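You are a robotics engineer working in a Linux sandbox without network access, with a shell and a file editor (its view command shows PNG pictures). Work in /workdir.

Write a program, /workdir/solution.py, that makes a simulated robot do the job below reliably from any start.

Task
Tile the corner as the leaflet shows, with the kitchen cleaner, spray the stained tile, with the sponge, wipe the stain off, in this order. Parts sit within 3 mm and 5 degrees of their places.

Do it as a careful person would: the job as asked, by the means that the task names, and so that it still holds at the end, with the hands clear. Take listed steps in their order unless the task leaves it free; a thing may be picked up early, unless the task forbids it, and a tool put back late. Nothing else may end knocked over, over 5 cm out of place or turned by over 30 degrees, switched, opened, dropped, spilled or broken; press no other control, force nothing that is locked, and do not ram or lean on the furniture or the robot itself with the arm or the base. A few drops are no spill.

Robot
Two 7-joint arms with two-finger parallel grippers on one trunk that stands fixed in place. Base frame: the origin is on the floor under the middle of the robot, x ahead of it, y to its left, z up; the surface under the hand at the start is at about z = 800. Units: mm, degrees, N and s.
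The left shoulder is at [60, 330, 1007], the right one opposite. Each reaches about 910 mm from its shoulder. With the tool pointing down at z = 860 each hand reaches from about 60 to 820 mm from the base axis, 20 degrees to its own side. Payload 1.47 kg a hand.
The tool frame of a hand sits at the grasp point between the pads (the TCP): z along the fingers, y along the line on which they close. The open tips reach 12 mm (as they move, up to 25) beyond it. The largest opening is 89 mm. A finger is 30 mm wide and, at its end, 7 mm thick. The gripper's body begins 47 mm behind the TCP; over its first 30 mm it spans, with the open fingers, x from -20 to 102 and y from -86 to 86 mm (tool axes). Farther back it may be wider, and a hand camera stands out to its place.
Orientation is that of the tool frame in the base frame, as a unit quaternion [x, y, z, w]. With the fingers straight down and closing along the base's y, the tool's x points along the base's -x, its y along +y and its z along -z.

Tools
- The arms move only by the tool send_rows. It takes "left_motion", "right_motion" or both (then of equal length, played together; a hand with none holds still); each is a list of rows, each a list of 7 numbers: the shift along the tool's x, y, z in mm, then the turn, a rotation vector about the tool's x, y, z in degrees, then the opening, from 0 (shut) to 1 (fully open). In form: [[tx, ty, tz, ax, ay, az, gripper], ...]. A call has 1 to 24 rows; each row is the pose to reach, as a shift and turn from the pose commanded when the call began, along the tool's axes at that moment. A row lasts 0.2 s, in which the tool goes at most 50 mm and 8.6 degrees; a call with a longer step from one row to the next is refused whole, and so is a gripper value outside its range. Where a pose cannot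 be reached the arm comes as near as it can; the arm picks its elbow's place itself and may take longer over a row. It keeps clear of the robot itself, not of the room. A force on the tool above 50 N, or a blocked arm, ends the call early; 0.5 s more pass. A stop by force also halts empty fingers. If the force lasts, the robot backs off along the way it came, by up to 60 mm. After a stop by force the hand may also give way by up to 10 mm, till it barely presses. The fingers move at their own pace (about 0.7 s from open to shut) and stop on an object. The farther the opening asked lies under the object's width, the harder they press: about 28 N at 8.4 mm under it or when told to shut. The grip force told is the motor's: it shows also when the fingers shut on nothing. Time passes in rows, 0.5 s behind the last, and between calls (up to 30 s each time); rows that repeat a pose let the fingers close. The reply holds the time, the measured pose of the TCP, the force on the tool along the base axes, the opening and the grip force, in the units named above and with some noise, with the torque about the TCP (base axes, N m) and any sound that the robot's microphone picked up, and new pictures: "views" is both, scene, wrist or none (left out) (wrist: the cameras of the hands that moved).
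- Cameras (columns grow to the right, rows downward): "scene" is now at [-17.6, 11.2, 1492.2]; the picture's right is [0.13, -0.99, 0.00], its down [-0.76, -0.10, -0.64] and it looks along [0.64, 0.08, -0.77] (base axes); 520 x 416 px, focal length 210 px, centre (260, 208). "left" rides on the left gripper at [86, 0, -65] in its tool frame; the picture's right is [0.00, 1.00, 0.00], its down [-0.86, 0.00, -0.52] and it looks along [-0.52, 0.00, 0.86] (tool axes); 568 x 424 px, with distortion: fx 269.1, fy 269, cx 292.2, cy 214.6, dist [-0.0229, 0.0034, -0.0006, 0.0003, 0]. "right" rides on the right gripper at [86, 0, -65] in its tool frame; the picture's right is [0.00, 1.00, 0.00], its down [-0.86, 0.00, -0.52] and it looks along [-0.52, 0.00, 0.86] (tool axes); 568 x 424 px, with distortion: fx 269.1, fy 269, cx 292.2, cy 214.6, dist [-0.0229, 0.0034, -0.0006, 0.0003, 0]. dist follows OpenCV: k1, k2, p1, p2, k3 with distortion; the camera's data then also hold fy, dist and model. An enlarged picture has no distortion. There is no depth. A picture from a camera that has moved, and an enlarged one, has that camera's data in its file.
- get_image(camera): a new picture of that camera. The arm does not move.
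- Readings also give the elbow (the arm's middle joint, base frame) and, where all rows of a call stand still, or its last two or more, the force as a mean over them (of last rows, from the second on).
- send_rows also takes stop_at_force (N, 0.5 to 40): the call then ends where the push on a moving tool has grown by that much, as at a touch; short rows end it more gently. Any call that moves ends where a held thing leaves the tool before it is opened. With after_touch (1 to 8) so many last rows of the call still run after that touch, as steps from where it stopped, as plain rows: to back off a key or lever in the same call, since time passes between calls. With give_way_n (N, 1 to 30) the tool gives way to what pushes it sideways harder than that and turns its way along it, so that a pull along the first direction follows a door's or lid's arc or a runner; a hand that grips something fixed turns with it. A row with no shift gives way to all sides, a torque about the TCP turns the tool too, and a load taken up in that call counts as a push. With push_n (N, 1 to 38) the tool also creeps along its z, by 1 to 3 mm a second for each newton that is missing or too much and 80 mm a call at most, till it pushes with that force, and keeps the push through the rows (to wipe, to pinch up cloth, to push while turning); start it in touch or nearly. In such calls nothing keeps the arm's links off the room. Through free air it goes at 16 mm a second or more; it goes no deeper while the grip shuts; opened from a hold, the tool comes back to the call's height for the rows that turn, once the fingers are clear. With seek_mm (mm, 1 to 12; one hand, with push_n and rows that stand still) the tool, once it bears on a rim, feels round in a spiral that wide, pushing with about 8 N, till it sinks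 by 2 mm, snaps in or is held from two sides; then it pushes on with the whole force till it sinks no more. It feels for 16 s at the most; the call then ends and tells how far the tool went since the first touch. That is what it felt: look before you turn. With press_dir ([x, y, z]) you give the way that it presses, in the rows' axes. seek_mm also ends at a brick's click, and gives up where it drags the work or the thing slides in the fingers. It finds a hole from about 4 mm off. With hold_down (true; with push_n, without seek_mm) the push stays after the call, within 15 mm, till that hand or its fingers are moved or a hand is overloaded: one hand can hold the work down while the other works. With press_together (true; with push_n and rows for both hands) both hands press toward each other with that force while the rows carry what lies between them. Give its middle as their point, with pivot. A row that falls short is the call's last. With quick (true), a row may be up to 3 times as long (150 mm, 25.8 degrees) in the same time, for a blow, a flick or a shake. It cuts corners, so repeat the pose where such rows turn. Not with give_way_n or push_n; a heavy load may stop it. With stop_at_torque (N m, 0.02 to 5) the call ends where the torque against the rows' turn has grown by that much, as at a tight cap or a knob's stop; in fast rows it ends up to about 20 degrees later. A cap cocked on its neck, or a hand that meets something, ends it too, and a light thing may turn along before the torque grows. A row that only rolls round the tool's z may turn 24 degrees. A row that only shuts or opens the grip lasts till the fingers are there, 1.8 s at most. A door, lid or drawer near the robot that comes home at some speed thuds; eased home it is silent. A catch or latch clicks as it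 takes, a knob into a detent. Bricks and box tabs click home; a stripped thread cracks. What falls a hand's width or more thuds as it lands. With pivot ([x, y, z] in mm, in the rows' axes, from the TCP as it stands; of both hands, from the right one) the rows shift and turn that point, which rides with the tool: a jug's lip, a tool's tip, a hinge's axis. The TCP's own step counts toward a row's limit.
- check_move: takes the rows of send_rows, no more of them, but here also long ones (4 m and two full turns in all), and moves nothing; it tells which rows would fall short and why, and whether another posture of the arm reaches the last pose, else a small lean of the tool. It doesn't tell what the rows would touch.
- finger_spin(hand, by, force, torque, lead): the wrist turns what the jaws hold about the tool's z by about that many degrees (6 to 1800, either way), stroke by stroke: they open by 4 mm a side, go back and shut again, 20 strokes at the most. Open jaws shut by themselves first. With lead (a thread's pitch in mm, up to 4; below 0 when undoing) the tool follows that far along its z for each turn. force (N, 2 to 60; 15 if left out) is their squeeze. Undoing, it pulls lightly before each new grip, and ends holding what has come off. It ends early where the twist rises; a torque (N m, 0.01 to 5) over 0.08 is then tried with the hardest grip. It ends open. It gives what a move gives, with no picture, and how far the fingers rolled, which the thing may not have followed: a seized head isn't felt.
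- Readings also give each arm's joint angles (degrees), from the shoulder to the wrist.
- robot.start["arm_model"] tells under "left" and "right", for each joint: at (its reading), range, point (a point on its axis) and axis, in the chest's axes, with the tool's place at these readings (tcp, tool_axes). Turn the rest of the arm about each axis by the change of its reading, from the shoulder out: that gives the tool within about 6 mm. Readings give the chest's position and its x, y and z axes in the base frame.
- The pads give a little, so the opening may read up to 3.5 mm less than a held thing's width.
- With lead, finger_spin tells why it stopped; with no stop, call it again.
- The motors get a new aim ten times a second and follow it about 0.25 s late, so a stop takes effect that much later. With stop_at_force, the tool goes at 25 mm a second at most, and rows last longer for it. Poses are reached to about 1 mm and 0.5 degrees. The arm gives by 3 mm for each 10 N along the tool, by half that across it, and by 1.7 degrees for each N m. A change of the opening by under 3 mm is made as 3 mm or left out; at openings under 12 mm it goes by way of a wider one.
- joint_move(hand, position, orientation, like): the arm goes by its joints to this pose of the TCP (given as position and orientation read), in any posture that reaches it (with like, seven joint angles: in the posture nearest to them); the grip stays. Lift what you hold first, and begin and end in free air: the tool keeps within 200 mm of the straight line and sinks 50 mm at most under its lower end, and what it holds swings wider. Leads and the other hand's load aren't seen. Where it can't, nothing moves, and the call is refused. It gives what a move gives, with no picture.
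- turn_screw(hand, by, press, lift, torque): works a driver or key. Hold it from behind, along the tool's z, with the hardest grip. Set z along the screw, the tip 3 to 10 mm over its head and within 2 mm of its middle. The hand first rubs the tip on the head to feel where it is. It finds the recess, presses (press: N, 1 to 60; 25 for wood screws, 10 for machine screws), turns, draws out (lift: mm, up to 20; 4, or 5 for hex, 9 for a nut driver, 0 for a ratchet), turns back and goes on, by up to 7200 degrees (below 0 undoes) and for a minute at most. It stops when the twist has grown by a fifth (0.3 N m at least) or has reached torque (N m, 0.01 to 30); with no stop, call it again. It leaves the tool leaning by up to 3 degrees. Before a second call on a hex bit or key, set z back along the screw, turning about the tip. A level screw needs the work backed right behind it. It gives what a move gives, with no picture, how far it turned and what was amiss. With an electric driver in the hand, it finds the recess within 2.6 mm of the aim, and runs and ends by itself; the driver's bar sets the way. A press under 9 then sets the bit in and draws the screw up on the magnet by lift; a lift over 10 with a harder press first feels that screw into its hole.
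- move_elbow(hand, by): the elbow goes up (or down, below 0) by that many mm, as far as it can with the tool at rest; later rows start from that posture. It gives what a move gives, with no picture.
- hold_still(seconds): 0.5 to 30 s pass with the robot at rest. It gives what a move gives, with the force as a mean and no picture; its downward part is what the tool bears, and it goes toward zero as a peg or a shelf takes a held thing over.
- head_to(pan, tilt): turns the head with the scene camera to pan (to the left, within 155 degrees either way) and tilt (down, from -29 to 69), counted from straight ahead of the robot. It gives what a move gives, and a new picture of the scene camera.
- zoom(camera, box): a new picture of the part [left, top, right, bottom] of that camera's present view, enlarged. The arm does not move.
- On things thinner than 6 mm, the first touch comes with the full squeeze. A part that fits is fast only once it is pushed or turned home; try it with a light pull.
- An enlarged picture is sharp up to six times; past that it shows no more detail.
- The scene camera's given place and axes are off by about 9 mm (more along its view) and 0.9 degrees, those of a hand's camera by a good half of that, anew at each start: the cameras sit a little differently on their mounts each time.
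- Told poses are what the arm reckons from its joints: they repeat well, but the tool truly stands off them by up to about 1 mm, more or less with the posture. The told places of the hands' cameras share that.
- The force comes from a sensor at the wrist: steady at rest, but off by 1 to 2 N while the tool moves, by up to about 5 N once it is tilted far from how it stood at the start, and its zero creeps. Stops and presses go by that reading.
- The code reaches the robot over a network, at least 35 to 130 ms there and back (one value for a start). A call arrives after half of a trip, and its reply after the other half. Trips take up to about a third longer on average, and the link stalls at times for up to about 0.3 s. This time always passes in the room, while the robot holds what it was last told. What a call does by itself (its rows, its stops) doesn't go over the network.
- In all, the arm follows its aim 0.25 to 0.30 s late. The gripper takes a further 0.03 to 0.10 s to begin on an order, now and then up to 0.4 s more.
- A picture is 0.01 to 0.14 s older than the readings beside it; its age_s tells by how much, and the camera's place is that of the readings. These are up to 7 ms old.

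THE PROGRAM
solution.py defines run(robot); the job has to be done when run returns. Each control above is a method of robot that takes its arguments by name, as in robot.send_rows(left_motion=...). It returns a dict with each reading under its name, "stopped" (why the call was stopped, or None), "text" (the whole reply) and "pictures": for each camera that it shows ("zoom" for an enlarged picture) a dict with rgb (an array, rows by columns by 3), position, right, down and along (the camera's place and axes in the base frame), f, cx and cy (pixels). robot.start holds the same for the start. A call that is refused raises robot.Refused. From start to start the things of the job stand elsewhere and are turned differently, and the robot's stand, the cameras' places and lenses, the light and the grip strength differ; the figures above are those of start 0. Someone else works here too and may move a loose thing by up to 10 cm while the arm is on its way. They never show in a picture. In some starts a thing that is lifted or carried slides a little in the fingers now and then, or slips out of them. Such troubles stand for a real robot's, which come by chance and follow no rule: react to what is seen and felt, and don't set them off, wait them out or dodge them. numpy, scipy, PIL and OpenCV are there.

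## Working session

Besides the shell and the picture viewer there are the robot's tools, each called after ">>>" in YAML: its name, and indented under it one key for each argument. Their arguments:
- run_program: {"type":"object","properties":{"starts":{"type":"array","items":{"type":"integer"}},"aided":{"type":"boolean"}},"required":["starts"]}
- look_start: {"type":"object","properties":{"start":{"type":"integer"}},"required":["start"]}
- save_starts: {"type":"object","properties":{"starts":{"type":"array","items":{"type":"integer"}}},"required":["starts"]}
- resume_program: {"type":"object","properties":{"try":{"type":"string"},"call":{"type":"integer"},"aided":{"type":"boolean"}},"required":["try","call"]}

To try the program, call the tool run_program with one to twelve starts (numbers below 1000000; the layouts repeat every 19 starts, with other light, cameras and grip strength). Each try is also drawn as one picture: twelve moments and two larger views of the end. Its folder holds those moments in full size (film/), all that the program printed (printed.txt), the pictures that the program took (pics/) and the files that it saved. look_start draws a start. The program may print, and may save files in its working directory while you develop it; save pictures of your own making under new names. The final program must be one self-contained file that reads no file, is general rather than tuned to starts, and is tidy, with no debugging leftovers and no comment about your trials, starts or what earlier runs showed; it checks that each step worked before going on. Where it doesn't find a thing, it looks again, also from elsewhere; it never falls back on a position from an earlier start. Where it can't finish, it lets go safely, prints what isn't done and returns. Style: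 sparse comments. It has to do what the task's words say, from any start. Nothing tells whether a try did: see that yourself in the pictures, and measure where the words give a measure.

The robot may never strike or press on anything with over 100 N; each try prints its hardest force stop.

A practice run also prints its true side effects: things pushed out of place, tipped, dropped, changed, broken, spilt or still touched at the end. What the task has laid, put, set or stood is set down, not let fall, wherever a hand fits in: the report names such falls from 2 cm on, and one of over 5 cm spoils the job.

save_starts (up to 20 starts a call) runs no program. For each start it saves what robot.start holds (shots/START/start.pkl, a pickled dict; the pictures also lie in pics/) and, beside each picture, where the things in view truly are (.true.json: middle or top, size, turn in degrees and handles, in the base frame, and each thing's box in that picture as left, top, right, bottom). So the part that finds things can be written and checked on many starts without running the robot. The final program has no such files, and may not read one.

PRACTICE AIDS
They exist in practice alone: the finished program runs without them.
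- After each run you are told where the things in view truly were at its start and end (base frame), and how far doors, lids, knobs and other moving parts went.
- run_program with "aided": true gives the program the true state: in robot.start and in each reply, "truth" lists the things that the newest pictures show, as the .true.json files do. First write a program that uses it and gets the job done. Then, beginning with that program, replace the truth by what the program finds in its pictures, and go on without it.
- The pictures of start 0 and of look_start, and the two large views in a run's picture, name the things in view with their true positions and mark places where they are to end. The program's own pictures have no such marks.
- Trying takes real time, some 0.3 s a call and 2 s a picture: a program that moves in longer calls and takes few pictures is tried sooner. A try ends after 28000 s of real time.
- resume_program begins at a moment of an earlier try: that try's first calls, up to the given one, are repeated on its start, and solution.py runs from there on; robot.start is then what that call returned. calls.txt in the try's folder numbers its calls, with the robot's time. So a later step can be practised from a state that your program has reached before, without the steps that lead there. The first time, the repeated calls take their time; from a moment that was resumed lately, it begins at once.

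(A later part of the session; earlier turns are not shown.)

```bash
cd /workdir; ls; wc -l src/*.py; cat mk.sh; cat src/a_base.py src/b_arm.py
```

```text
__pycache__
c10.npy
cal.pkl
dv.py
ex.py
ex_all.py
ex_bottle0.py
ex_bottle1.py
ex_floor.py
ex_floor2.py
ex_gather.py
ex_skirt.py
geo.py
geo2.py
kin.py
lay.py
lib0.py
lib1.py
lib2.py
mk.sh
mont.py
off.py
pics
runs
shots
sm.sh
sm2.sh
solution.py
src
src_old
start0
t.py
v
   67 src/a_base.py
  167 src/b_arm.py
   88 src/c_eye.py
  103 src/d_panel.py
   82 src/dbg.py
   81 src/e_faces.py
  129 src/f_things.py
  173 src/m_floor.py
  123 src/n_skirting.py
  194 src/p_cleaner.py
   60 src/q_sponge.py
 1267 total
#!/bin/bash
# experiment build: all parts + debug hooks + ex.py;  "final" builds the clean file
if [ "$1" = final ]; then cat src/[a-z]_*.py > solution.py; else cat src/[a-y]_*.py src/dbg.py ex.py > solution.py; fi
python3 -m py_compile solution.py && wc -l solution.py
from dataclasses import dataclass, replace
from itertools import product

import cv2
import numpy as np
from scipy import ndimage, optimize
from scipy.spatial.transform import Rotation

X, Y, Z = np.eye(3)


class Trouble(Exception):
    pass


class Slipped(Trouble):
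    pass


def vec(*a):
    return np.array(a, float)


def unit(a):
    return a / np.linalg.norm(a, axis=-1, keepdims=True)


def wrap(a, period=360):
    return (a + period / 2) % period - period / 2


def rot(axis, deg):
    return turned(unit(vec(*axis)) * deg)


def turned(by):
    return Rotation.from_rotvec(by, degrees=True).as_matrix()


def turn_of(R):
    return Rotation.from_matrix(R).as_rotvec(degrees=True)


def azimuth(v):
    return np.degrees(np.arctan2(v[1], v[0]))


def level(heading):
    return rot(Z, heading) @ X


def leaning(toward, deg):
    return rot(np.cross(Z, toward), deg)


def tool(heading, pitch=90):
    """Tool axes with the fingers pitched down from that heading and the camera on top."""
    return rot(Z, heading) @ rot(Y, pitch) @ vec((0, 0, 1), (0, -1, 0), (1, 0, 0))


def heading_of(R):
    return azimuth(R[:, 1]) + 90


def tip(opening):
    """How far the fingertips stand beyond the TCP."""
    return np.sqrt(55 ** 2 - (opening / 2 - 9) ** 2) - 30.2


class Arm:
    """One arm with its camera. Poses are in its work frame: the base's at first, later the panel's."""

    def __init__(self, robot, side):
        self.robot, self.side = robot, side
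        self.sign = 1 if side == 'left' else -1
        self.origin, self.axes = np.zeros(3), np.eye(3)
        self.mount, self.neutral = np.zeros(6), np.zeros(3)
        self.read(robot.start)
        self.opening, self.pressing = self.width, False
        self.resync()
        chest = vec(*robot.start['chest axes']).T
        self.shoulder = chest @ robot.start['arm_model'][side]['point'][0] + robot.start['chest position']
        # The last joint tells which way round the wrist is wound.
        wound = -self.sign * (robot.start[side + '_joint angles'][6] - 20)
        self.wound = -wound + wrap(heading_of(self.R) + wound)

    def local(self, p):
        return (vec(*p) - self.origin) @ self.axes

    def rebase(self, origin, yaw):
        turn = rot(Z, yaw)
        self.aim, self.aim_R, self.wound = (self.aim - origin) @ turn, turn.T @ self.aim_R, self.wound - yaw
        self.origin, self.axes = self.origin + self.axes @ origin, self.axes @ turn
        self.read(self.reply)

    def read(self, reply):
        self.reply = reply
        self.p = self.local(reply[self.side + '_position'])
        self.R = self.axes.T @ Rotation.from_quat(reply[self.side + '_orientation']).as_matrix()
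        self.force = vec(*reply[self.side + '_ft_force']) @ self.axes
        self.width = reply[self.side + '_width']
        return reply

    def resync(self):
        self.aim, self.aim_R = self.p.copy(), self.R.copy()

    def short(self):
        return np.linalg.norm(self.p - self.aim) > 6 or np.linalg.norm(turn_of(self.R.T @ self.aim_R)) > 4

    def bearing(self, p):
        return azimuth(p - self.local(self.shoulder))

    def spare(self, p, R):
        """How many mm of reach the arm has left at this pose."""
        hand = R[:, 2]
        flange = p - 150 * hand - self.local(self.shoulder)
        wrist = flange - 97 * hand - 76 * unit(flange - hand * (flange @ hand))
        return 649 - np.linalg.norm(wrist)

    def rows(self, way, step, turn):
        """Short steps through these poses, turning the way that keeps the wrist within its range."""
        rows, p, R = [], self.aim, self.aim_R
        h0 = self.wound + wrap(heading_of(R) - self.wound)
        for goal, G in way:
            near = h0 if np.linalg.norm(turn_of(R.T @ G)) < 30 else -50 * self.sign
            h1 = near + wrap(heading_of(G) - near)
            lean = rot(Z, -h0) @ R
            rest = turn_of(lean.T @ rot(Z, -h1) @ G)
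            n = np.ceil(max(np.linalg.norm(goal - p) / step, (abs(h1 - h0) + np.linalg.norm(rest)) / turn, 1))
            for t in np.arange(1, n + 1) / n:
                h = h0 + (h1 - h0) * t
                rows.append((p + (goal - p) * t, rot(Z, h) @ lean @ turned(rest * t), h))
            p, R, h0 = goal, G, h1
        return rows

    def follow(self, way, opening=None, step=40, turn=8, **options):
        """Moves through these poses; True if the touch asked for ended the move."""
        if opening is not None:
            self.opening = opening
        rows = self.rows(way, step, turn)
        for i in range(0, len(rows), 24):
            part = rows[i:i + 24]
            motion = [[*(self.aim_R.T @ (p - self.aim)).tolist(), *turn_of(self.aim_R.T @ R).tolist(),
                       min(float(self.opening) / 89, 1.0)] for p, R, _ in part]
            stopped = self.read(self.robot.send_rows(**{self.side + '_motion': motion}, views='none', **options))['stopped']
            self.aim, self.aim_R, self.wound = part[-1]
            loaded, self.pressing = self.pressing or 'push_n' in options, 'push_n' in options
            if self.short() and not (stopped or loaded):
                self.read(self.robot.hold_still(seconds=1))
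            short = self.short()
            if stopped or short or loaded:
                self.resync()
            if stopped and 'as much as was asked' in stopped:
                return True
            if stopped and 'left the tool' in stopped:
                raise Slipped(f'the {self.side} hand lost what it held')
            if stopped:
                raise Trouble(f'the {self.side} arm was {stopped}')
            if short and not loaded:
                raise Trouble(f'the {self.side} arm could not reach its goal')
        return False

    def go(self, p, R=None, opening=None, **options):
        return self.follow([(vec(*p), self.aim_R if R is None else R)], opening, **options)

    def shift(self, by, **options):
        return self.go(self.aim + by, **options)

    def within(self, p, R):
        """This place, or the nearest one toward the shoulder that the arm reaches."""
        inward = unit((self.local(self.shoulder) - p) * (1, 1, 0))
        return next((q for q in (p + inward * d for d in range(0, 400, 10)) if self.spare(q, R) > 15), p)

    def hop(self, p, R, opening=None, height=165):
        """Up, across and down to a pose."""
        if self.aim[2] < height - 30:
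            self.follow([(self.within(vec(*self.aim[:2], z), self.aim_R), self.aim_R)
                         for z in sorted({min(self.aim[2] + 100, height), height})])
        self.go(self.within(vec(*p[:2], height), R) if p[2] < height else p, R, opening)
        if p[2] < height:
            self.go(p, step=30)

    def park(self):
        spot = self.local((300, 450 * self.sign, 1200))
        if np.linalg.norm(self.p - spot) > 20:
            self.hop(spot, tool(-90 * self.sign), 89, spot[2] - 60)

    def raise_elbow(self):
        self.read(self.robot.move_elbow(hand=self.side, by=200))

    def grip(self, opening):
        self.go(self.aim, opening=opening)
        return self.width

    def touch(self, goal, R=None, force=3.5, step=1, **options):
        """Goes toward a pose till it touches something."""
        step = max(step, np.linalg.norm(goal - self.aim) / 23.9)
        return self.go(goal, R, step=step, stop_at_force=force, **options)

    def feel(self, way, expected, beyond=3, **options):
        """Touches something about `expected` mm along that way; a stop well short of it is tried again."""
        start = self.aim
        for _ in range(3):
            touched = self.touch(start + way * (expected + beyond), **options)
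            if not touched or (self.p - start) @ way > expected - 1.5:
                break
        return touched

    def probe(self, point, R, above=9, beyond=4, wary=False):
        """The height at which the lowest corner of the shut fingers meets something about this point, or None."""
        corner = R @ vec(*(-np.sign(R[2, :2].round(2)) * (15, 7)), tip(0))
        if self.go(point - corner + Z * above, R, 0, step=20, **({'stop_at_force': 10} if wary else {})):
            self.shift(Z * 20)
            return None
        if not self.feel(-Z, above, beyond):
            return None
        height = self.p[2] + corner[2] - 0.4
        self.shift(Z * above, step=10)
        return height

    def look(self):
        return View(self, self.robot.get_image(camera=self.side)['pictures'][self.side])

    def look_from(self, p, R, opening=89, height=165):
        """Takes a picture from this pose, or from as near to it as the arm reaches."""
        self.hop(self.within(p, R), R, opening, height)
        return self.look()


def gaze(target, R, distance, up=0):
    """The pose from which a hand's camera has this target in the middle of its picture, or so many degrees above it."""
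    return target - R @ (vec(86, 0, -65) + rot(Y, up) @ vec(-0.52, 0, 0.86) * distance), R
```

```bash
cd /workdir; cat src/c_eye.py src/d_panel.py src/e_faces.py
```

```text
class View:
    """A picture from a hand's camera. Colours are log brightness, red over blue, and green over both."""

    def __init__(self, arm, picture):
        self.arm, self.picture = arm, picture
        self.p, self.R = arm.p, arm.R
        self.told = arm.local(picture['position'])
        self.told_axes = arm.axes.T @ vec(picture['right'], picture['down'], picture['along']).T
        r, g, b = np.log(cv2.GaussianBlur(picture['rgb'].astype('f4'), (0, 0), 0.7) + 6).transpose(2, 0, 1)
        self.colours = np.dstack([(r + g + b) / 3, r - b, g - (r + b) / 2])
        self.free = np.zeros(r.shape, 'u1')
        self.free[3:-3, 3:-3] = 1
        w, z = arm.width / 2, tip(arm.width)
        outline = [(w - 3, z + 3), (w + 12, z + 3), (w + 24, z - 45), (w + 45, z - 62), (w - 22, z - 70), (w - 4, z - 48)]
        for side in (1, -1):
            finger = vec(*[(x, side * y, z) for x in (-17, 17) for y, z in outline])
            uv = self.project(self.p + finger @ self.R.T).clip(-3000, 3000)
            cv2.fillPoly(self.free, [uv[:6].astype('i4')], 0)
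            cv2.fillPoly(self.free, [uv[6:].astype('i4')], 0)
            for i in range(6):
                cv2.fillConvexPoly(self.free, uv[[i, (i + 1) % 6, (i + 1) % 6 + 6, i + 6]].astype('i4'), 0)

    @property
    def eye(self):
        return self.told + self.R @ self.arm.mount[:3]

    def project(self, points):
        pic = self.picture
        q = (points - self.eye) @ (self.R @ turned(self.arm.mount[3:]) @ self.R.T @ self.told_axes)
        x, y = (np.clip(q[..., i] / np.maximum(q[..., 2], 0.1), -3, 3) for i in (0, 1))
        k1, k2, p1, p2, k3 = pic.get('dist', np.zeros(5))
        r = np.minimum(x * x + y * y, 2.5)
        u = x * k + 2 * p1 * x * y + p2 * (r + 2 * x * x)
        v = y * k + 2 * p2 * x * y + p1 * (r + 2 * y * y)
        return np.stack([pic['f'] * u + pic['cx'], pic.get('fy', pic['f']) * v + pic['cy']], -1) - 0.5

    def pixels(self, uv):
        """Colours at a table of picture positions; NaN where the fingers or the border are in the way."""
        uv = uv.astype('f4')
        colours = cv2.remap(self.colours, uv, None, cv2.INTER_LINEAR)
        colours[cv2.remap(self.free, uv, None, cv2.INTER_NEAREST) == 0] = np.nan
        return colours

    def sample(self, points):
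        return self.pixels(self.project(points))

    def profiles(self, points, along, outward, offsets):
        """Colours across lines through these points, with the points' pixels and the lines' normals."""
        uv = self.project(points)
        t = unit(self.project(points + along) - uv + 1e-9)
        n = t[:, ::-1] * (1, -1)
        n *= np.sign(((self.project(points + outward) - uv) * n).sum(1))[:, None]
        across = uv[:, None] + offsets[..., None] * n[:, None]
        return np.mean([self.pixels(across + k * t[:, None]) for k in (-3, -1.5, 0, 1.5, 3)], 0), uv, n

    def scale(self, points):
        return self.picture['f'] / np.maximum((points - self.eye) @ self.told_axes[:, 2], 1)


def grid(centre, yaw, half, step):
    """Level points round a centre; the first index runs along that yaw."""
    a, b = (np.arange(-(h // step), h // step + 1) * step for h in half)
    return centre + a[:, None, None] * level(yaw) + b[:, None] * level(yaw + 90)


def peaks(score, offsets):
    """Where each row is highest, between its samples, and how high."""
    score = np.nan_to_num(score, nan=-9)
    rows, k = np.arange(len(score)), score.argmax(1).clip(1, score.shape[1] - 2)
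    a, b, c = (score[rows, k + i] for i in (-1, 0, 1))
    at = offsets[rows, k] + np.clip((a - c) / (2 * (a - 2 * b + c) - 1e-9), -1, 1) * (offsets[:, 1] - offsets[:, 0])
    return at, np.where((b >= a) & (b >= c) & (np.minimum(a, c) > -9), b, 0)


def softened(misses, scale):
    """Misses weighted so that stray ones count little in a fit."""
    return np.sign(misses) * scale * np.sqrt(np.log1p((misses / scale) ** 2))


def blocked(points, eye, boxes):
    """Which points lie behind one of these upright boxes, each given as its low and high corner."""
    ray = (eye - points)[:, None, None] + 1e-9
    t = (boxes - points[:, None, None]) / ray
    enter, leave = t.min(2).max(-1), t.max(2).min(-1)
    return ((enter < leave) & (leave > 0) & (enter < 1)).any(1)


# The panel's frame: origin in the middle of its floor, x toward the back wall.
PITCH, RIB, BACK, SIDE, WALL_TOP = 116, 5, 69.2, -185, 101
WALLS = vec([(BACK - 2, SIDE - 14, -20), (BACK + 14, 188, WALL_TOP + 2)], [(-72, SIDE - 14, -20), (BACK, SIDE + 2, WALL_TOP + 2)])
RIBS = PITCH * vec(*[[(-.5, y, 0), (.5, y, 0)] for y in (-1, -.5, .5, 1, 1.5)],
                   *[[(x, -.5, 0), (x, .5, 0)] for x in (-1 / 6, 1 / 6)], [(-.5, -1.5, 0), (-.5, 1.5, 0)]) + Z * RIB / 3


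def rib_points(spacing):
    points, along = [], []
    for a, b in RIBS:
        length = np.linalg.norm(b - a)
        for s in np.arange(6, length - 5, spacing):
            points.append(a + (b - a) * s / length)
            along.append(unit(b - a))
    return vec(*points), vec(*along)


def spot_panel(view, centre, half):
    """Searches the view for the pattern of the dark ribs: how well it matches, its middle and its yaw."""
    points, along = rib_points(4)
    best = -1, None, None
    for yaw, height in product(range(-15, 16, 3), (-10, 0, 10)):
        table = grid(centre + Z * height, yaw, half, 2)
        light, score = view.sample(table)[..., 0], 0
        for i in (0, 1):
            lines = np.nan_to_num(np.minimum(np.roll(light, 3, i), np.roll(light, -3, i)) - light, nan=0.02).clip(0, 0.15)
            pattern = np.zeros((61, 177), 'f4')
            pattern[tuple(np.round(points[along[:, i] == 0, :2] / 2 + (30, 88)).astype(int).T)] = 1
            score = score + cv2.filter2D(cv2.GaussianBlur(lines, (0, 0), 1), -1, pattern / pattern.sum() - 1 / pattern.size)
        at = np.unravel_index(score.argmax(), score.shape)
        if score[at] > best[0]:
            best = score[at], table[at], yaw
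    return best


def fit_panel(arm, views, origin, yaw, reaches, give=0.05):
    """Fits the panel's pose and the error of the camera's mount to the ribs; also tells the share of them found."""
    points, along = rib_points(7)
    across = np.cross(Z, along)
    state, floor = np.r_[origin, yaw, arm.mount], origin[2]
    for reach in reaches:
        origin, turn, seen = state[:3], rot(Z, state[3]), []
        for view in views:
            placed = origin + points @ turn.T
            scale = view.scale(placed)
            offsets = np.linspace(-1, 1, 41) * np.maximum(reach * scale, 2)[:, None]
            line = placed, along @ turn.T, across @ turn.T
            _, uv, n = view.profiles(*line, offsets)
            half = sum(abs(((view.project(placed + d) - uv) * n).sum(1)) for d in (across @ turn.T, Z * RIB / 2))[:, None]
            light = np.exp([view.profiles(*line, offsets + d)[0][..., 0] for d in (-half - 1, -half + 1, half - 1, half + 1)])
            at, height = peaks((light[0] - light[1] - light[2] + light[3]) / np.fmax.reduce(light, (0, 2))[:, None], offsets)
            ok = (height > 0.12) & ~blocked(points, (view.eye - origin) @ turn, WALLS)
            seen.append((view, points[ok], (uv + at[:, None] * n)[ok], n[ok] / scale[ok, None]))

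        def edges(s):
            arm.mount = s[4:]
            return np.concatenate([((view.project(s[:3] + p @ rot(Z, s[3]).T) - uv) * n).sum(1) for view, p, uv, n in seen])

        def misfit(s):
            return np.r_[softened(edges(s), max(reach / 8, 0.4)), (s[2] - floor) / give, s[4:] / (3, 3, 4, 0.4, 0.4, 0.4)]

        state = optimize.least_squares(misfit, state).x
    return state[:3], state[3], (abs(edges(state)) < 0.7).sum() / len(views) / len(points)


def register(arm, origin, yaw):
    """Looks at the empty panel from several sides, touches its floor and makes it the arm's work frame, if it is there."""
    def view_from(heading, pitch, distance, side):
        target = origin + level(yaw + 90) * side * arm.sign
        return arm.look_from(*gaze(target, tool(yaw - heading * arm.sign, pitch), distance), height=origin[2] + 130)

    arm.mount = np.zeros(6)
    views = [view_from(180, 90, 300, 40)]
    origin, yaw, share = fit_panel(arm, views, *spot_panel(views[0], origin, (120, 240))[1:], (12, 6, 3), give=30)
    for reach in (25, 4):
        floor = share > 0.6 and arm.probe(origin + level(yaw + 90) * 87 * arm.sign, arm.aim_R, reach, reach)
        if not floor:
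            return False
        origin = vec(*origin[:2], floor)
    origin, yaw, _ = fit_panel(arm, views, origin, yaw, (12, 6, 3))
    for stance in ((180, 75, 240, 130), (165, 75, 240, -70), (90, 90, 240, -10), (90, 65, 240, 80), (20, 60, 240, 110)):
        views.append(view_from(*stance))
        origin, yaw, _ = fit_panel(arm, views, origin, yaw, (14, 9, 5, 3))
    origin, yaw, share = fit_panel(arm, views, origin, yaw, (2, 1.5))
    if share < 0.5 or np.linalg.norm(arm.mount[:3]) > 20:
        arm.mount = np.zeros(6)
        return False
    arm.neutral = np.nanmedian(views[0].sample(grid(origin, yaw, (50, 160), 4)), (0, 1))
    arm.rebase(origin, yaw)
    return True


def find_panel(arm, first=None):
    if first and register(arm, *first):
        return
    for x, y in ((400, 100), (400, -80), (400, 220), (520, 60), (300, 60)):
        view = arm.look_from(vec(x, y, 1150), tool(-170 * arm.sign, 85), height=1150)
        score, origin, yaw = spot_panel(view, vec(x + 50, y, 835), (300, 450))
        if score > 0.05 and register(arm, vec(*origin[:2], 835), yaw):
            return
    raise Trouble('the corner panel was not found')


WEIGHTS = vec(1, 1.6, 1.6).astype('f4')


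def rectangles(view, size, centre, half, yaws, wanted, step=1.5):
    """Level rectangles of this size with four clear edges and the wanted colour, best first, as (score, middle, yaw)."""
    def mean(image, a, b):
        return cv2.blur(image, (int(b / step) // 2 * 2 + 1, int(a / step) // 2 * 2 + 1))

    found, gap = [], 2
    for yaw in yaws:
        c, s = abs(level(yaw)[:2])
        table = grid(centre, yaw, (c * half[0] + s * half[1] + size[0] / 2 + 9, s * half[0] + c * half[1] + size[1] / 2 + 9), step)
        colours = view.sample(table)
        seen = np.isfinite(colours[..., :1]).astype('f4')
        colours = np.nan_to_num(colours)
        edges = []
        for i in (0, 1):
            both = np.roll(seen, gap, i) * np.roll(seen, -gap, i)
            jump = (np.roll(colours, gap, i) - np.roll(colours, -gap, i)) * both * WEIGHTS
            box = (0, size[1] * 0.7) if i == 0 else (size[0] * 0.85, 0)
            share = mean(both, *box)
            strength = np.linalg.norm(mean(jump, *box), axis=2) / np.maximum(share, 0.5)
            strength = np.maximum(strength, 0.15 * (share < 0.3))
            edges += [np.roll(strength, round(k * size[i] / 2 / step), i) for k in (-1, 1)]
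        inner = size[0] - 8, size[1] - 6
        share = mean(seen, *inner)[..., None]
        inside = mean(colours, *inner) / np.maximum(share, 0.1)
        spread = mean(colours[..., 1:] ** 2, *inner) / np.maximum(share, 0.1) - inside[..., 1:] ** 2
        score = np.sqrt(np.tanh(np.array(edges) / 0.6).prod(0)) ** 0.5 * np.exp(-spread.sum(2) / 0.02)
        score *= (share[..., 0] > 0.85) & wanted(inside - view.arm.neutral) & (abs(table - centre)[..., :2] <= half).all(2)
        for at in zip(*np.nonzero((score > 0.15) & (score == ndimage.maximum_filter(score, 9)))):
            found.append((score[at], table[at], yaw))
    best = []
    for item in sorted(found, key=lambda item: -item[0]):
        if all((abs((item[1] - p) @ rot(Z, yaw))[:2] > vec(*size) * 0.6 + 5).any() for _, p, yaw in best):
            best.append(item)
    return best


def fit_face(views, size, middle, R, give, sides=4):
    """Fits a rectangle's pose to its edges; `give` is how freely it may shift along its normal and turn about its axes.

    Returns the pose and the share of each edge that was found where the pose has it."""
    points, outward, number = [], [], []
    for i, (d, length, width) in enumerate([(X, *size), (-X, *size), (Y, *size[::-1]), (-Y, *size[::-1])][:sides]):
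        for s in np.linspace(-1, 1, 14 if width > 60 else 8) * (width / 2 - 5):
            points.append(d * length / 2 + np.cross(Z, d) * s)
            outward.append(d)
            number.append(i)
    points, outward, number = vec(*points), vec(*outward), np.array(number)
    state = np.zeros(6)
    for reach in (5, 3, 2):
        turn, seen, visible = R @ turned(state[3:]), [], []
        placed = middle + R @ state[:3] + points @ turn.T
        for view in views:
            scale = view.scale(placed)
            offsets = np.linspace(-1, 1, 33) * (reach * scale + 1)[:, None]
            (first, uv, n), (inner, *_), (outer, *_) = (
                view.profiles(placed, np.cross(Z, outward) @ turn.T, outward @ turn.T, offsets + d) for d in (-2.5, -0.9, 0.9))
            passed = np.fmax.accumulate(np.linalg.norm((first - first[:, :1]) * WEIGHTS, axis=2), 1)
            at, height = peaks(np.linalg.norm((outer - inner) * WEIGHTS, axis=2) * np.exp(-(passed / 0.25) ** 2), offsets)
            clear = np.isfinite(outer[:, 16, 0]) & ~blocked(placed, view.eye, WALLS)
            ok = clear & (height > 0.05)
            seen.append((view, points[ok], (uv + at[:, None] * n)[ok], n[ok] / scale[ok, None], number[ok]))
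            visible.append(number[clear])

        def misfit(s):
            edges = [((view.project(middle + R @ s[:3] + p @ (R @ turned(s[3:])).T) - uv) * n).sum(1) for view, p, uv, n, _ in seen]
            return np.concatenate([*edges, s / (30, 30, *give)])

        fit = optimize.least_squares(misfit, state, loss='cauchy', f_scale=max(reach / 5, 0.4))
        state = fit.x
    good = np.concatenate([item[4] for item in seen])[abs(fit.fun[:-6]) < 0.8]
    share = np.bincount(good, minlength=sides) / np.maximum(np.bincount(np.concatenate(visible), minlength=sides), 4)
    return middle + R @ state[:3], R @ turned(state[3:]), share


def glazed(colour):
    return (abs(colour[..., 1]) < 0.22) & (abs(colour[..., 2]) < 0.15)
```

```bash
cd /workdir; cat src/f_things.py
```

```text
def spot_standing(view, centre, half):
    """The middle and axes of the glaze of the nearest skirting tile that faces the view, or None."""
    table = grid(centre, 0, half, 1.5)

    def colour(offsets):
        colours = view.sample(table.reshape(-1, 1, 3) + offsets)
        count = np.isfinite(colours).sum(1)
        return (np.nansum(colours, 1) / np.where(count > 3, count, np.nan)).reshape(table.shape)

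    down, along = -Z * np.linspace(10, 85, 10)[:, None], Y * np.linspace(-48, 48, 10)[:, None]
    sides = [np.linalg.norm((colour(down + s * Y * 54) - colour(down + s * Y * 59)) * WEIGHTS, axis=2) for s in (1, -1)]
    top = colour(along + X * 4.5)
    edges = [np.linalg.norm((top - colour(along + d)) * WEIGHTS, axis=2) for d in (X * 13, -Z * 7)]
    score = np.nan_to_num(np.tanh(np.array(sides + edges) / 0.3).prod(0) ** 0.25) * glazed(top - view.arm.neutral)
    good = (score > max(0.35, 0.7 * score.max())) & (score == ndimage.maximum_filter(score, 15))
    for p in table[good]:
        middle, R, share = fit_face([view], (113, 85), p - Z * 42.5, vec(-Y, Z, -X).T, (10, 0.1, 10, 0.1), sides=3)
        if share.min() > 0.4 and share.mean() > 0.65:
            return middle - R[:, 1] * 10, R
    return None


def stain(view, middle, R):
    """How many square mm of the middle of a skirting tile's face are speckled dark."""
    a, b = np.meshgrid(np.arange(-48, 48.0), np.arange(-26, 26.0))
    light = view.sample(middle + a[..., None] * R[:, 0] + b[..., None] * R[:, 1])[..., 0]
    light = np.nan_to_num(light, nan=np.nanmedian(light))
    return int((cv2.morphologyEx(light, cv2.MORPH_BLACKHAT, np.ones((11, 1)))[5:-5] > 0.1).sum())


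def orange(colour):
    return np.clip((colour[..., 1] - 0.55) / 0.4, 0, 1) * np.clip((colour[..., 1] / 2 - colour[..., 2] - 0.25) / 0.15, 0, 1)


def green(colour):
    return (colour[..., 2] > 0.2) & (colour[..., 2] - colour[..., 1] / 2 > 0.2)


def patches(view, wanted, centre, half):
    """Patches of a colour on the level plane through that centre: their points, 2 mm apart, and whether they are seen whole."""
    table = grid(centre, 0, half, 2)
    colours = view.sample(table) - view.arm.neutral
    unseen = ndimage.binary_dilation(np.isnan(colours[..., 0]), border_value=1)
    labels, count = ndimage.label(wanted(colours) > 0.4)
    return [(table[labels == i], not unseen[labels == i].any())
            for i in np.nonzero(np.bincount(labels.ravel()) > 6)[0] if i]


def spot_sponge(view, centre, half):
    """The middle and yaw of the sponge's green top, or None."""
    for points, whole in patches(view, green, centre, half):
        middle, (a, b), yaw = cv2.minAreaRect(points[:, :2].astype('f4'))
        if whole and 78 < max(a, b) < 104 and 50 < min(a, b) < 72 and 4 * len(points) > 0.88 * a * b:
            return vec(*middle, centre[2]), yaw + 90 * (a < b)
    return None


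def prism(width, *outline):
    return vec(*[(x, y, z) for x, z in outline for y in (-width / 2, width / 2)])


def drum(*rings):
    return vec(*[level(a) * r + Z * z for a in range(0, 360, 30) for r, z in rings])


# The cleaner's neck, collar, trigger, nozzle and head, from the middle of its foot, and which of them are orange.
CLEANER = [(drum((12.7, 185), (12.7, 208)), 0), (drum((15.5, 208), (15.5, 226), (11, 240)), 1),
           (prism(10, (36, 243), (45, 243), (45, 201), (41, 201)), 1),
           (prism(13, (43, 251), (43, 265), (58, 251), (58, 265)), 1),
           (prism(25, (-41, 229), (-29, 262), (-20, 269), (43.5, 270), (43.5, 245)), 0)]


def likeness(views, foot, R):
    """How well a cleaner with this foot and these axes explains the orange in the views (0 to 1)."""
    common, total = 0, 50
    for view in views:
        order = (0, 1, 2, 3, 4) if (view.eye - foot) @ R[:, 0] < 43 else (0, 1, 2, 4, 3)
        outlines = [view.project(foot + CLEANER[i][0] @ R.T) for i in order]
        low, high = (np.vstack(outlines).min(0).astype(int) - 6).clip(0), (np.vstack(outlines).max(0).astype(int) + 7).clip(0)
        window = slice(low[1], high[1]), slice(low[0], high[0])
        free = view.free[window]
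        if not free.size:
            total += 200
            continue
        seen = orange(view.colours[window] - view.arm.neutral) * free
        drawn = np.zeros((free.shape[0] * 3, free.shape[1] * 3, 2), 'u1')
        for uv, i in zip(outlines, order):
            cv2.fillConvexPoly(drawn, cv2.convexHull(((uv - low) * 48 + 16).astype('i4')), (255 * CLEANER[i][1], 255), shift=4)
        paint, body = cv2.resize(drawn, free.shape[::-1], interpolation=cv2.INTER_AREA).transpose(2, 0, 1) / 255
        common += 2 * (paint * seen).sum()
        total += (paint ** 2 * free + seen ** 2 * np.maximum(body, 0.5 * cv2.dilate(body, np.ones((9, 9))))).sum()
    return common / total


def polish(misfit, start):
    simplex = start + 4 * np.eye(len(start) + 1, len(start), -1)
    return optimize.minimize(misfit, start, method='Nelder-Mead', options={'initial_simplex': simplex, 'xatol': 0.2, 'fatol': 0.002})


def spot_held(view, foot, B):
    """The foot of a cleaner held at about this pose and the angle by which it has swung between the pads, or None."""
    def pose(s):
        R = B @ rot(Y, s[2])
        return foot + B @ (s[0], 0, s[1] + 235) - R[:, 2] * 235, R

    def misfit(s):
        return -likeness([view], *pose(s))

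    guesses = sorted(product(range(-40, 41, 8), range(-40, 9, 8), range(-20, 21, 10)), key=misfit)[:3]
    best = min((polish(misfit, vec(*guess)) for guess in guesses), key=lambda fit: fit.fun)
    return (pose(best.x)[0], best.x[2]) if best.fun < -0.6 else None


def spot_cleaner(views, centre, half):
    """The foot and nozzle heading of the cleaner, tried round every small orange patch, or None."""
    guesses = []
    for view in views:
        for points, _ in patches(view, orange, centre + Z * 260, vec(*half) + 60):
            if len(points) < 250:
                tries = [np.r_[points.mean(0) - Z * 260 - level(h) * r, h] for h in range(0, 360, 8) for r in (50, 56)]
                guesses += sorted(((likeness(views, t[:3], rot(Z, t[3])), t) for t in tries), key=lambda guess: -guess[0])[:3]
    fits = [polish(lambda s: 1e-3 * (s[2] - centre[2]) ** 2 - likeness(views, s[:3], rot(Z, s[3])), t)
            for _, t in sorted(guesses, key=lambda guess: -guess[0])[:10]]
    best = min(fits, key=lambda fit: fit.fun, default=None)
    if best is None or best.fun > -0.68:
        return None
    return best.x[:3], wrap(best.x[3])
```

```bash
cd /workdir; cat src/m_floor.py src/n_skirting.py
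```

```text
WHITE, GREY = (113, 55), (113, 35.7)
TILE, SUPPLY, DEPTH = 10, -6, 9.5


@dataclass
class Cell:
    """A floor cell. Its tile is fed, tipped by `roll`, into the corner that lies toward `along` and `across`."""
    hand: str
    size: tuple
    middle: np.ndarray
    along: np.ndarray
    across: np.ndarray
    heading: float
    roll: float

    def tipped(self, pitch):
        return leaning(self.along, pitch) @ leaning(self.across, self.roll) @ tool(self.heading)


CELLS = [Cell('right', WHITE, -Y * 145, X, Y, 180, 25), Cell('right', WHITE, -Y * 87, X, Y, 180, 8),
         Cell('left', WHITE, Y * 87, X, Y, -180, 7), Cell('left', WHITE, Y * 145, X, Y, -180, 8),
         Cell('left', GREY, X * PITCH / 3, -Y, -X, -90, 26), Cell('left', GREY, X * 0, -Y, -X, -90, 10),
         Cell('right', GREY, -X * PITCH / 3, Y, -X, 90, 10)]


def in_a_cell(p, yaw):
    return any(np.linalg.norm((p - cell.middle)[:2]) < 16 and abs(wrap(yaw - azimuth(cell.along), 180)) < 13 for cell in CELLS)


def loose_tiles(view, size, centre, half, step):
    """Tiles of this size that lie outside the cells, as (middle of the top, yaw), the clearest first."""
    found = sorted(((*item, kind) for kind in (WHITE, GREY)
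                    for item in rectangles(view, kind, centre, half, range(0, 180, 6), glazed, step)), key=lambda item: -item[0])
    tiles = []
    for i, (score, p, yaw, kind) in enumerate(found):
        rival = any(np.linalg.norm(p - other[1]) < 30 for other in found[:i])
        if kind == size and score > 0.45 and not rival and not in_a_cell(p, yaw):
            p, R, share = fit_face([view], size, p, rot(Z, yaw), (10, 0.1, 0.1, 30))
            if share.mean() > 0.6 and -25 < p[2] < 30:
                tiles.append((p, azimuth(R[:, 0])))
    return tiles


def tile_guesses(arm, size, near):
    """Where tiles of this size seem to lie: near where one was lost, else on the arm's own side, else anywhere."""
    if near is not None:
        view = arm.look_from(*gaze(vec(*near[:2], SUPPLY), tool(-90 * arm.sign, 70), 270))
        yield from loose_tiles(view, size, vec(*near[:2], TILE), (110, 110), 1.5)
    across = []
    for x, y, heading in ((-45, 245, 90), (-90, 40, 110), (-50, 290, 30), (-90, -100, 90), (-120, 200, 150)):
        centre = vec(x, y * arm.sign, SUPPLY)
        view = arm.look_from(*gaze(centre, tool(-heading * arm.sign, 62), 340))
        for p, yaw in sorted(loose_tiles(view, size, centre, (170, 230), 2), key=lambda tile: -tile[0][1] * arm.sign):
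            if abs(p[0]) < BACK and abs(p[1]) < -SIDE:
                continue
            if (p[1] - 65) * arm.sign > 0:
                yield p, yaw
            else:
                across.append((p, yaw))
    yield from across


def tile_hold(arm, p, yaw):
    """The hand's axes for a tile: the way round that suits the wrist, and leaning away from the rack."""
    middle = arm.bearing(p) - 65 * arm.sign
    return leaning(-X, 4 * (p[1] < SIDE - 50)) @ tool(middle + wrap(yaw - middle, 180))


def sight_tile(arm, size, p, yaw):
    """Hovers over a supposed tile till it lies right under the hand; None if there is none."""
    for _ in range(4):
        if arm.spare(p + Z * 165, tile_hold(arm, p, yaw)) < 5:
            return None
        view = arm.look_from(p + Z * 112, tile_hold(arm, p, yaw), size[1] + 16)
        tiles = loose_tiles(view, size, p, (100, 100), 1.5)
        if not tiles:
            return None
        old, (p, yaw) = p, min(tiles, key=lambda tile: np.linalg.norm(tile[0] - p))
        if np.linalg.norm((p - old)[:2]) < 15:
            return view, p, yaw
    return None


def pick_tile(arm, size, near):
    """Takes a tile by its long sides; returns where the middle of its top is in the tool's axes."""
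    for guess in tile_guesses(arm, size, near):
        sighting = sight_tile(arm, size, *guess)
        if sighting is None:
            continue
        view, p, yaw = sighting
        R = tile_hold(arm, p, yaw)
        # The narrow tiles lie by the basin: held off their middle, they keep the camera clear of it.
        hold = vec(25 * (size == GREY), 0, tip(size[1]) - DEPTH)
        top = arm.probe(p - R[:, 0] * hold[0], R, beyond=7, wary=True)
        if top is None or abs(top - p[2]) > 7:
            continue
        p, face, _ = fit_face([view], size, vec(*p[:2], top), rot(Z, yaw), (0.01, 0.1, 0.1, 30))
        R = tile_hold(arm, p, azimuth(face[:, 0]))
        arm.go(p - R @ (hold + Z * (DEPTH + 5)), R)
        arm.grip(size[1] + 7)
        if arm.feel(R[:, 2], DEPTH + 5, 0, force=7, step=3):
            hold[2] = (p - arm.p) @ R[:, 2]
        if hold[2] < tip(size[1]) - 4 and abs(arm.grip(0) - size[1]) < 3.5:
            return hold
        arm.grip(size[1] + 6)
        arm.shift(Z * 30)
    raise Trouble('no floor tile for the next cell could be taken')


def lay_tile(arm, cell, hold):
    """Dips a corner of the tile into its cell, feels for the two ribs there and lets it down."""
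    (length, width), u, v = cell.size, cell.along, cell.across
    flat, R = tool(cell.heading), cell.tipped(6.5 if cell.roll < 15 else 9)
    corner = hold + flat.T @ (u * length / 2 + v * width / 2 - Z * TILE)
    p = cell.middle + u * (length / 2 - 3) + v * (width / 2 - 2 - 3.5 * np.tan(np.radians(cell.roll))) + Z * 1.5 - R @ corner
    clear = v * 60 * (cell.roll > 15)
    start, held = arm.aim, arm.aim_R
    arm.go(vec(*(start - held[:, 2] * 65)[:2], 70), step=10)
    arm.follow([(vec(min(start[0], -35), max(start[1], -120), 70), held), (vec(*(p + clear)[:2], 70), flat),
                (p + clear * 0.3 + Z * 24, R), (p + Z * 14, R)], step=25)
    arm.go(p + Z * 9, step=5)
    arm.feel(-Z, 10.5, 3, force=3)
    arm.shift(Z * 1.8)
    arm.feel(u, 3.5, force=3, step=0.6)
    arm.feel(v, 2.5, 4, force=3, step=0.6)
    arm.grip(width + 4)
    arm.shift(-arm.R[:, 2] * 25, step=10)


def drag(arm, cell, downhill):
    """Slides a tile off a rib by pressing on its raised side with the flat ends of the shut fingers."""
    held, white = arm.aim_R, cell.size == WHITE
    R, room = tool(-arm.sign * (90 if white else 180)), ((-45, -12, 0), (15, 12, 0)) if white else ((-4, -45, 0), (2, 45, 0))
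    p = cell.middle + np.clip(-50 * downhill, *room) + Z * (TILE + tip(0))
    arm.go(arm.aim - held[:, 2] * 90, step=30)
    arm.follow([(p + Z * 100, R), (p + Z * 16, R)], step=30)
    if arm.touch(p - Z * 4):
        arm.follow([(arm.aim, R)] * 6 + [(arm.aim + downhill * 9, R)], step=0.5, push_n=7)
    arm.shift(Z * 100, step=20)
    arm.go(cell.middle - held[:, 2] * 130, held)


def seat_tile(arm, cell):
    """Feels whether the tile lies flat in its cell, and drags it off a rib that it rests on; False if it lies elsewhere."""
    R, u, v = cell.tipped(5.5), cell.along, cell.across
    for attempt in range(6):
        heights = [arm.probe(cell.middle + Z * TILE + d, R, 12, 6) for d in (0, -u * 42, v * cell.size[1] * 0.33)]
        if None in heights or max(heights) > TILE + 10:
            return False
        middle, end, side = heights
        if max(heights) < TILE + 2.2 and np.ptp(heights) < 0.9:
            return True
        downhill = u * (end - middle) / 0.37 + v * (middle - side) / 0.33
        drag(arm, cell, unit(downhill + rot(Z, 90 * attempt) @ (u + v) * 0.5))
    raise Trouble('a floor tile would not lie flat in its cell')


def tile_floor(arm, cell):
    near = None
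    for _ in range(6):
        try:
            lay_tile(arm, cell, pick_tile(arm, cell.size, near))
        except Slipped:
            near = arm.p
            continue
        seated = seat_tile(arm, cell)
        arm.go(arm.aim - arm.aim_R[:, 2] * 90, step=30)
        if seated:
            return
        near = cell.middle
    raise Trouble('a floor tile would not go into its cell')


RACK, LENGTH, HEIGHT, THICK, SEATED_TOP = vec(-66, -302, 81), 113, 105, 9, 90.5
STAINED = 50


@dataclass
class Slot:
    """A slot at the foot of a wall. Its tile is fed, leaning `out`, into the end that lies toward `along`."""
    foot: np.ndarray
    out: np.ndarray
    along: np.ndarray
    filled: bool = False

    def upright(self, arm):
        """The steepest hand that reaches the slot."""
        hands = [tool(azimuth(self.out) - 90, pitch) for pitch in (90, 75, 60, 50)]
        return next((R for R in hands if arm.spare(self.foot + Z * 140, R) > 15), hands[-1])

    def room(self, slots):
        """How far along its slot a tile is brought in, to keep it clear of a neighbour."""
        ahead, behind = (any(slot.filled and np.allclose(slot.foot, self.foot + way * PITCH) for slot in slots)
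                         for way in (self.along, -self.along))
        return 2 if not ahead else 0 if behind else -2.5


def sight_skirting(arm, near):
    """The middle of the top edge of the foremost tile in the rack, its yaw, and whether it is stained."""
    for offset in ((0, 0, 0), (-40, 20, 20), (50, -20, 0), (0, 70, 30), (0, -70, 30)):
        p = near + offset
        for _ in range(3):
            view = arm.look_from(p + vec(-50, 0, 64), tool(180))
            found = spot_standing(view, vec(*p[:2], RACK[2]), (110, 80))
            if found is None:
                break
            middle, R = found
            old, p = p, vec(*(middle - R[:, 2] * THICK / 2)[:2], RACK[2])
            if np.linalg.norm(p - old) < 15:
                return p, azimuth(-R[:, 2]), stain(view, middle, R) > STAINED
    raise Trouble('no skirting tile was found in the rack')


def pick_skirting(arm, top, R):
    """Takes a tile by its upper edge; returns where the middle of its lower edge is in the tool's axes, or None."""
    p = top - Z * (12 - 8 * abs(R[2, 0])) - R[:, 2] * tip(THICK)
    arm.hop(p + Z * 25, R, 25, height=p[2] + 50)
    if arm.touch(p, force=6, step=4) or abs(arm.grip(0) - THICK) > 3.5:
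        arm.grip(25)
        arm.shift(Z * 40)
        return None
    return R.T @ (top - Z * HEIGHT - arm.p)


def stand_skirting(arm, slot, upright, hold, room):
    """Sets the tile's lower edge against the wall, dips one corner into the slot, levels it and lets it slide home."""
    u, n = slot.along, slot.out
    spot = slot.foot + n * 38 + Z * (TILE - RIB + 14) - upright @ hold
    high = WALL_TOP + 18 - (upright @ hold)[2]
    arm.follow([(arm.aim + Z * 30, arm.aim_R)], step=12)
    arm.follow([(vec(*arm.aim[:2], high), arm.aim_R), (vec(*(spot + n * 30)[:2], high), upright), (spot, upright)], step=25, turn=6)
    if not arm.feel(-Z, 14, 4):
        raise Slipped('the skirting tile is not in the hand')
    hold = upright.T @ vec(*(upright @ hold)[:2], TILE + 0.4 - arm.p[2])
    arm.shift(Z * 12)

    def pose(along, out, up, roll):
        M = leaning(n, 7) @ leaning(u, roll)
        corner = slot.foot + u * (LENGTH / 2 + along) + n * out + Z * up
        return corner - M @ (u * LENGTH / 2 - n * THICK / 2 + upright @ hold), M @ upright

    roll = 3 if room > 0 else 1.4
    for nudge, press in ((0, 1.5), (-2, 2.5), (2, 2.5), (-4, 3.5), (4, 3.5)):
        arm.follow([pose(nudge + room, 12, 14, roll), pose(nudge + room, 4, 13, roll)], step=10, turn=3)
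        arm.follow([pose(nudge + room, -press, 12, roll), pose(nudge - 2.5, -press, 6, roll)], step=2)
        arm.touch(*pose(nudge - 2.5, -press, -3, roll), force=5)
        if arm.p[2] < pose(0, 0, -1.5, roll)[0][2]:
            arm.touch(*pose(nudge - 2.5, -0.5, -8, roll), force=4, step=0.5)
            arm.go(*pose(nudge + 2, -0.5, -7.5, roll), step=1)
            arm.touch(*pose(nudge + 1.2, 0.3, -10, 0.5), force=5, step=0.5, turn=0.5)
            if arm.p[2] < pose(0, 0, -4, 0)[0][2]:
                arm.grip(14)
                arm.shift(Z * 40, step=10)
                return
        arm.go(*pose(nudge, 0, 14, roll), step=3, turn=1)
    raise Trouble('a skirting tile would not go into its slot')


def seat_skirting(arm, slot, upright):
    """Nudges the tile against the wall and feels, on its upper edge, whether it is down."""
    n = slot.out
    R, edge = leaning(n, 25) @ upright, slot.foot + n * THICK + Z * (SEATED_TOP - RIB)
    front = edge - Z * 12 - R[:, 2] * tip(0) + n * 6.5
    for _ in range(3):
        arm.follow([(front + n * 30 + Z * 45, R), (front + n * 22, R)], 0, step=20)
        if not arm.feel(-n, 22, 5, force=3):
            return False
        arm.follow([(front + n * 8, R), (front + n * 8 + Z * 35, R)], step=10)
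        height = arm.probe(edge + n * 6 - Z * 3, R, 18, 5)
        if height is not None and height < SEATED_TOP:
            return True
    return False


def tile_walls(arm):
    slots = [*(Slot(vec(BACK, y, RIB), -X, Y) for y in (0, PITCH, -PITCH)), Slot(vec(0, SIDE, RIB), Y, -X)]
    near, failures = RACK, 0
    while not all(slot.filled for slot in slots):
        top, yaw, stained = sight_skirting(arm, near)
        slot = next((slot for slot in slots[not stained:] if not slot.filled), slots[0])
        upright, near = slot.upright(arm), top
        try:
            hold = pick_skirting(arm, top, rot(Z, 180 + yaw - azimuth(slot.out)) @ upright)
            if hold is None:
                raise Slipped('a skirting tile could not be taken')
            stand_skirting(arm, slot, upright, hold, slot.room(slots))
        except Slipped:
            failures += 1
            if failures > 6:
                raise
            continue
        if not seat_skirting(arm, slot, upright):
            raise Trouble('a skirting tile does not sit in its slot')
        slot.filled, near = True, top + X * 48
```

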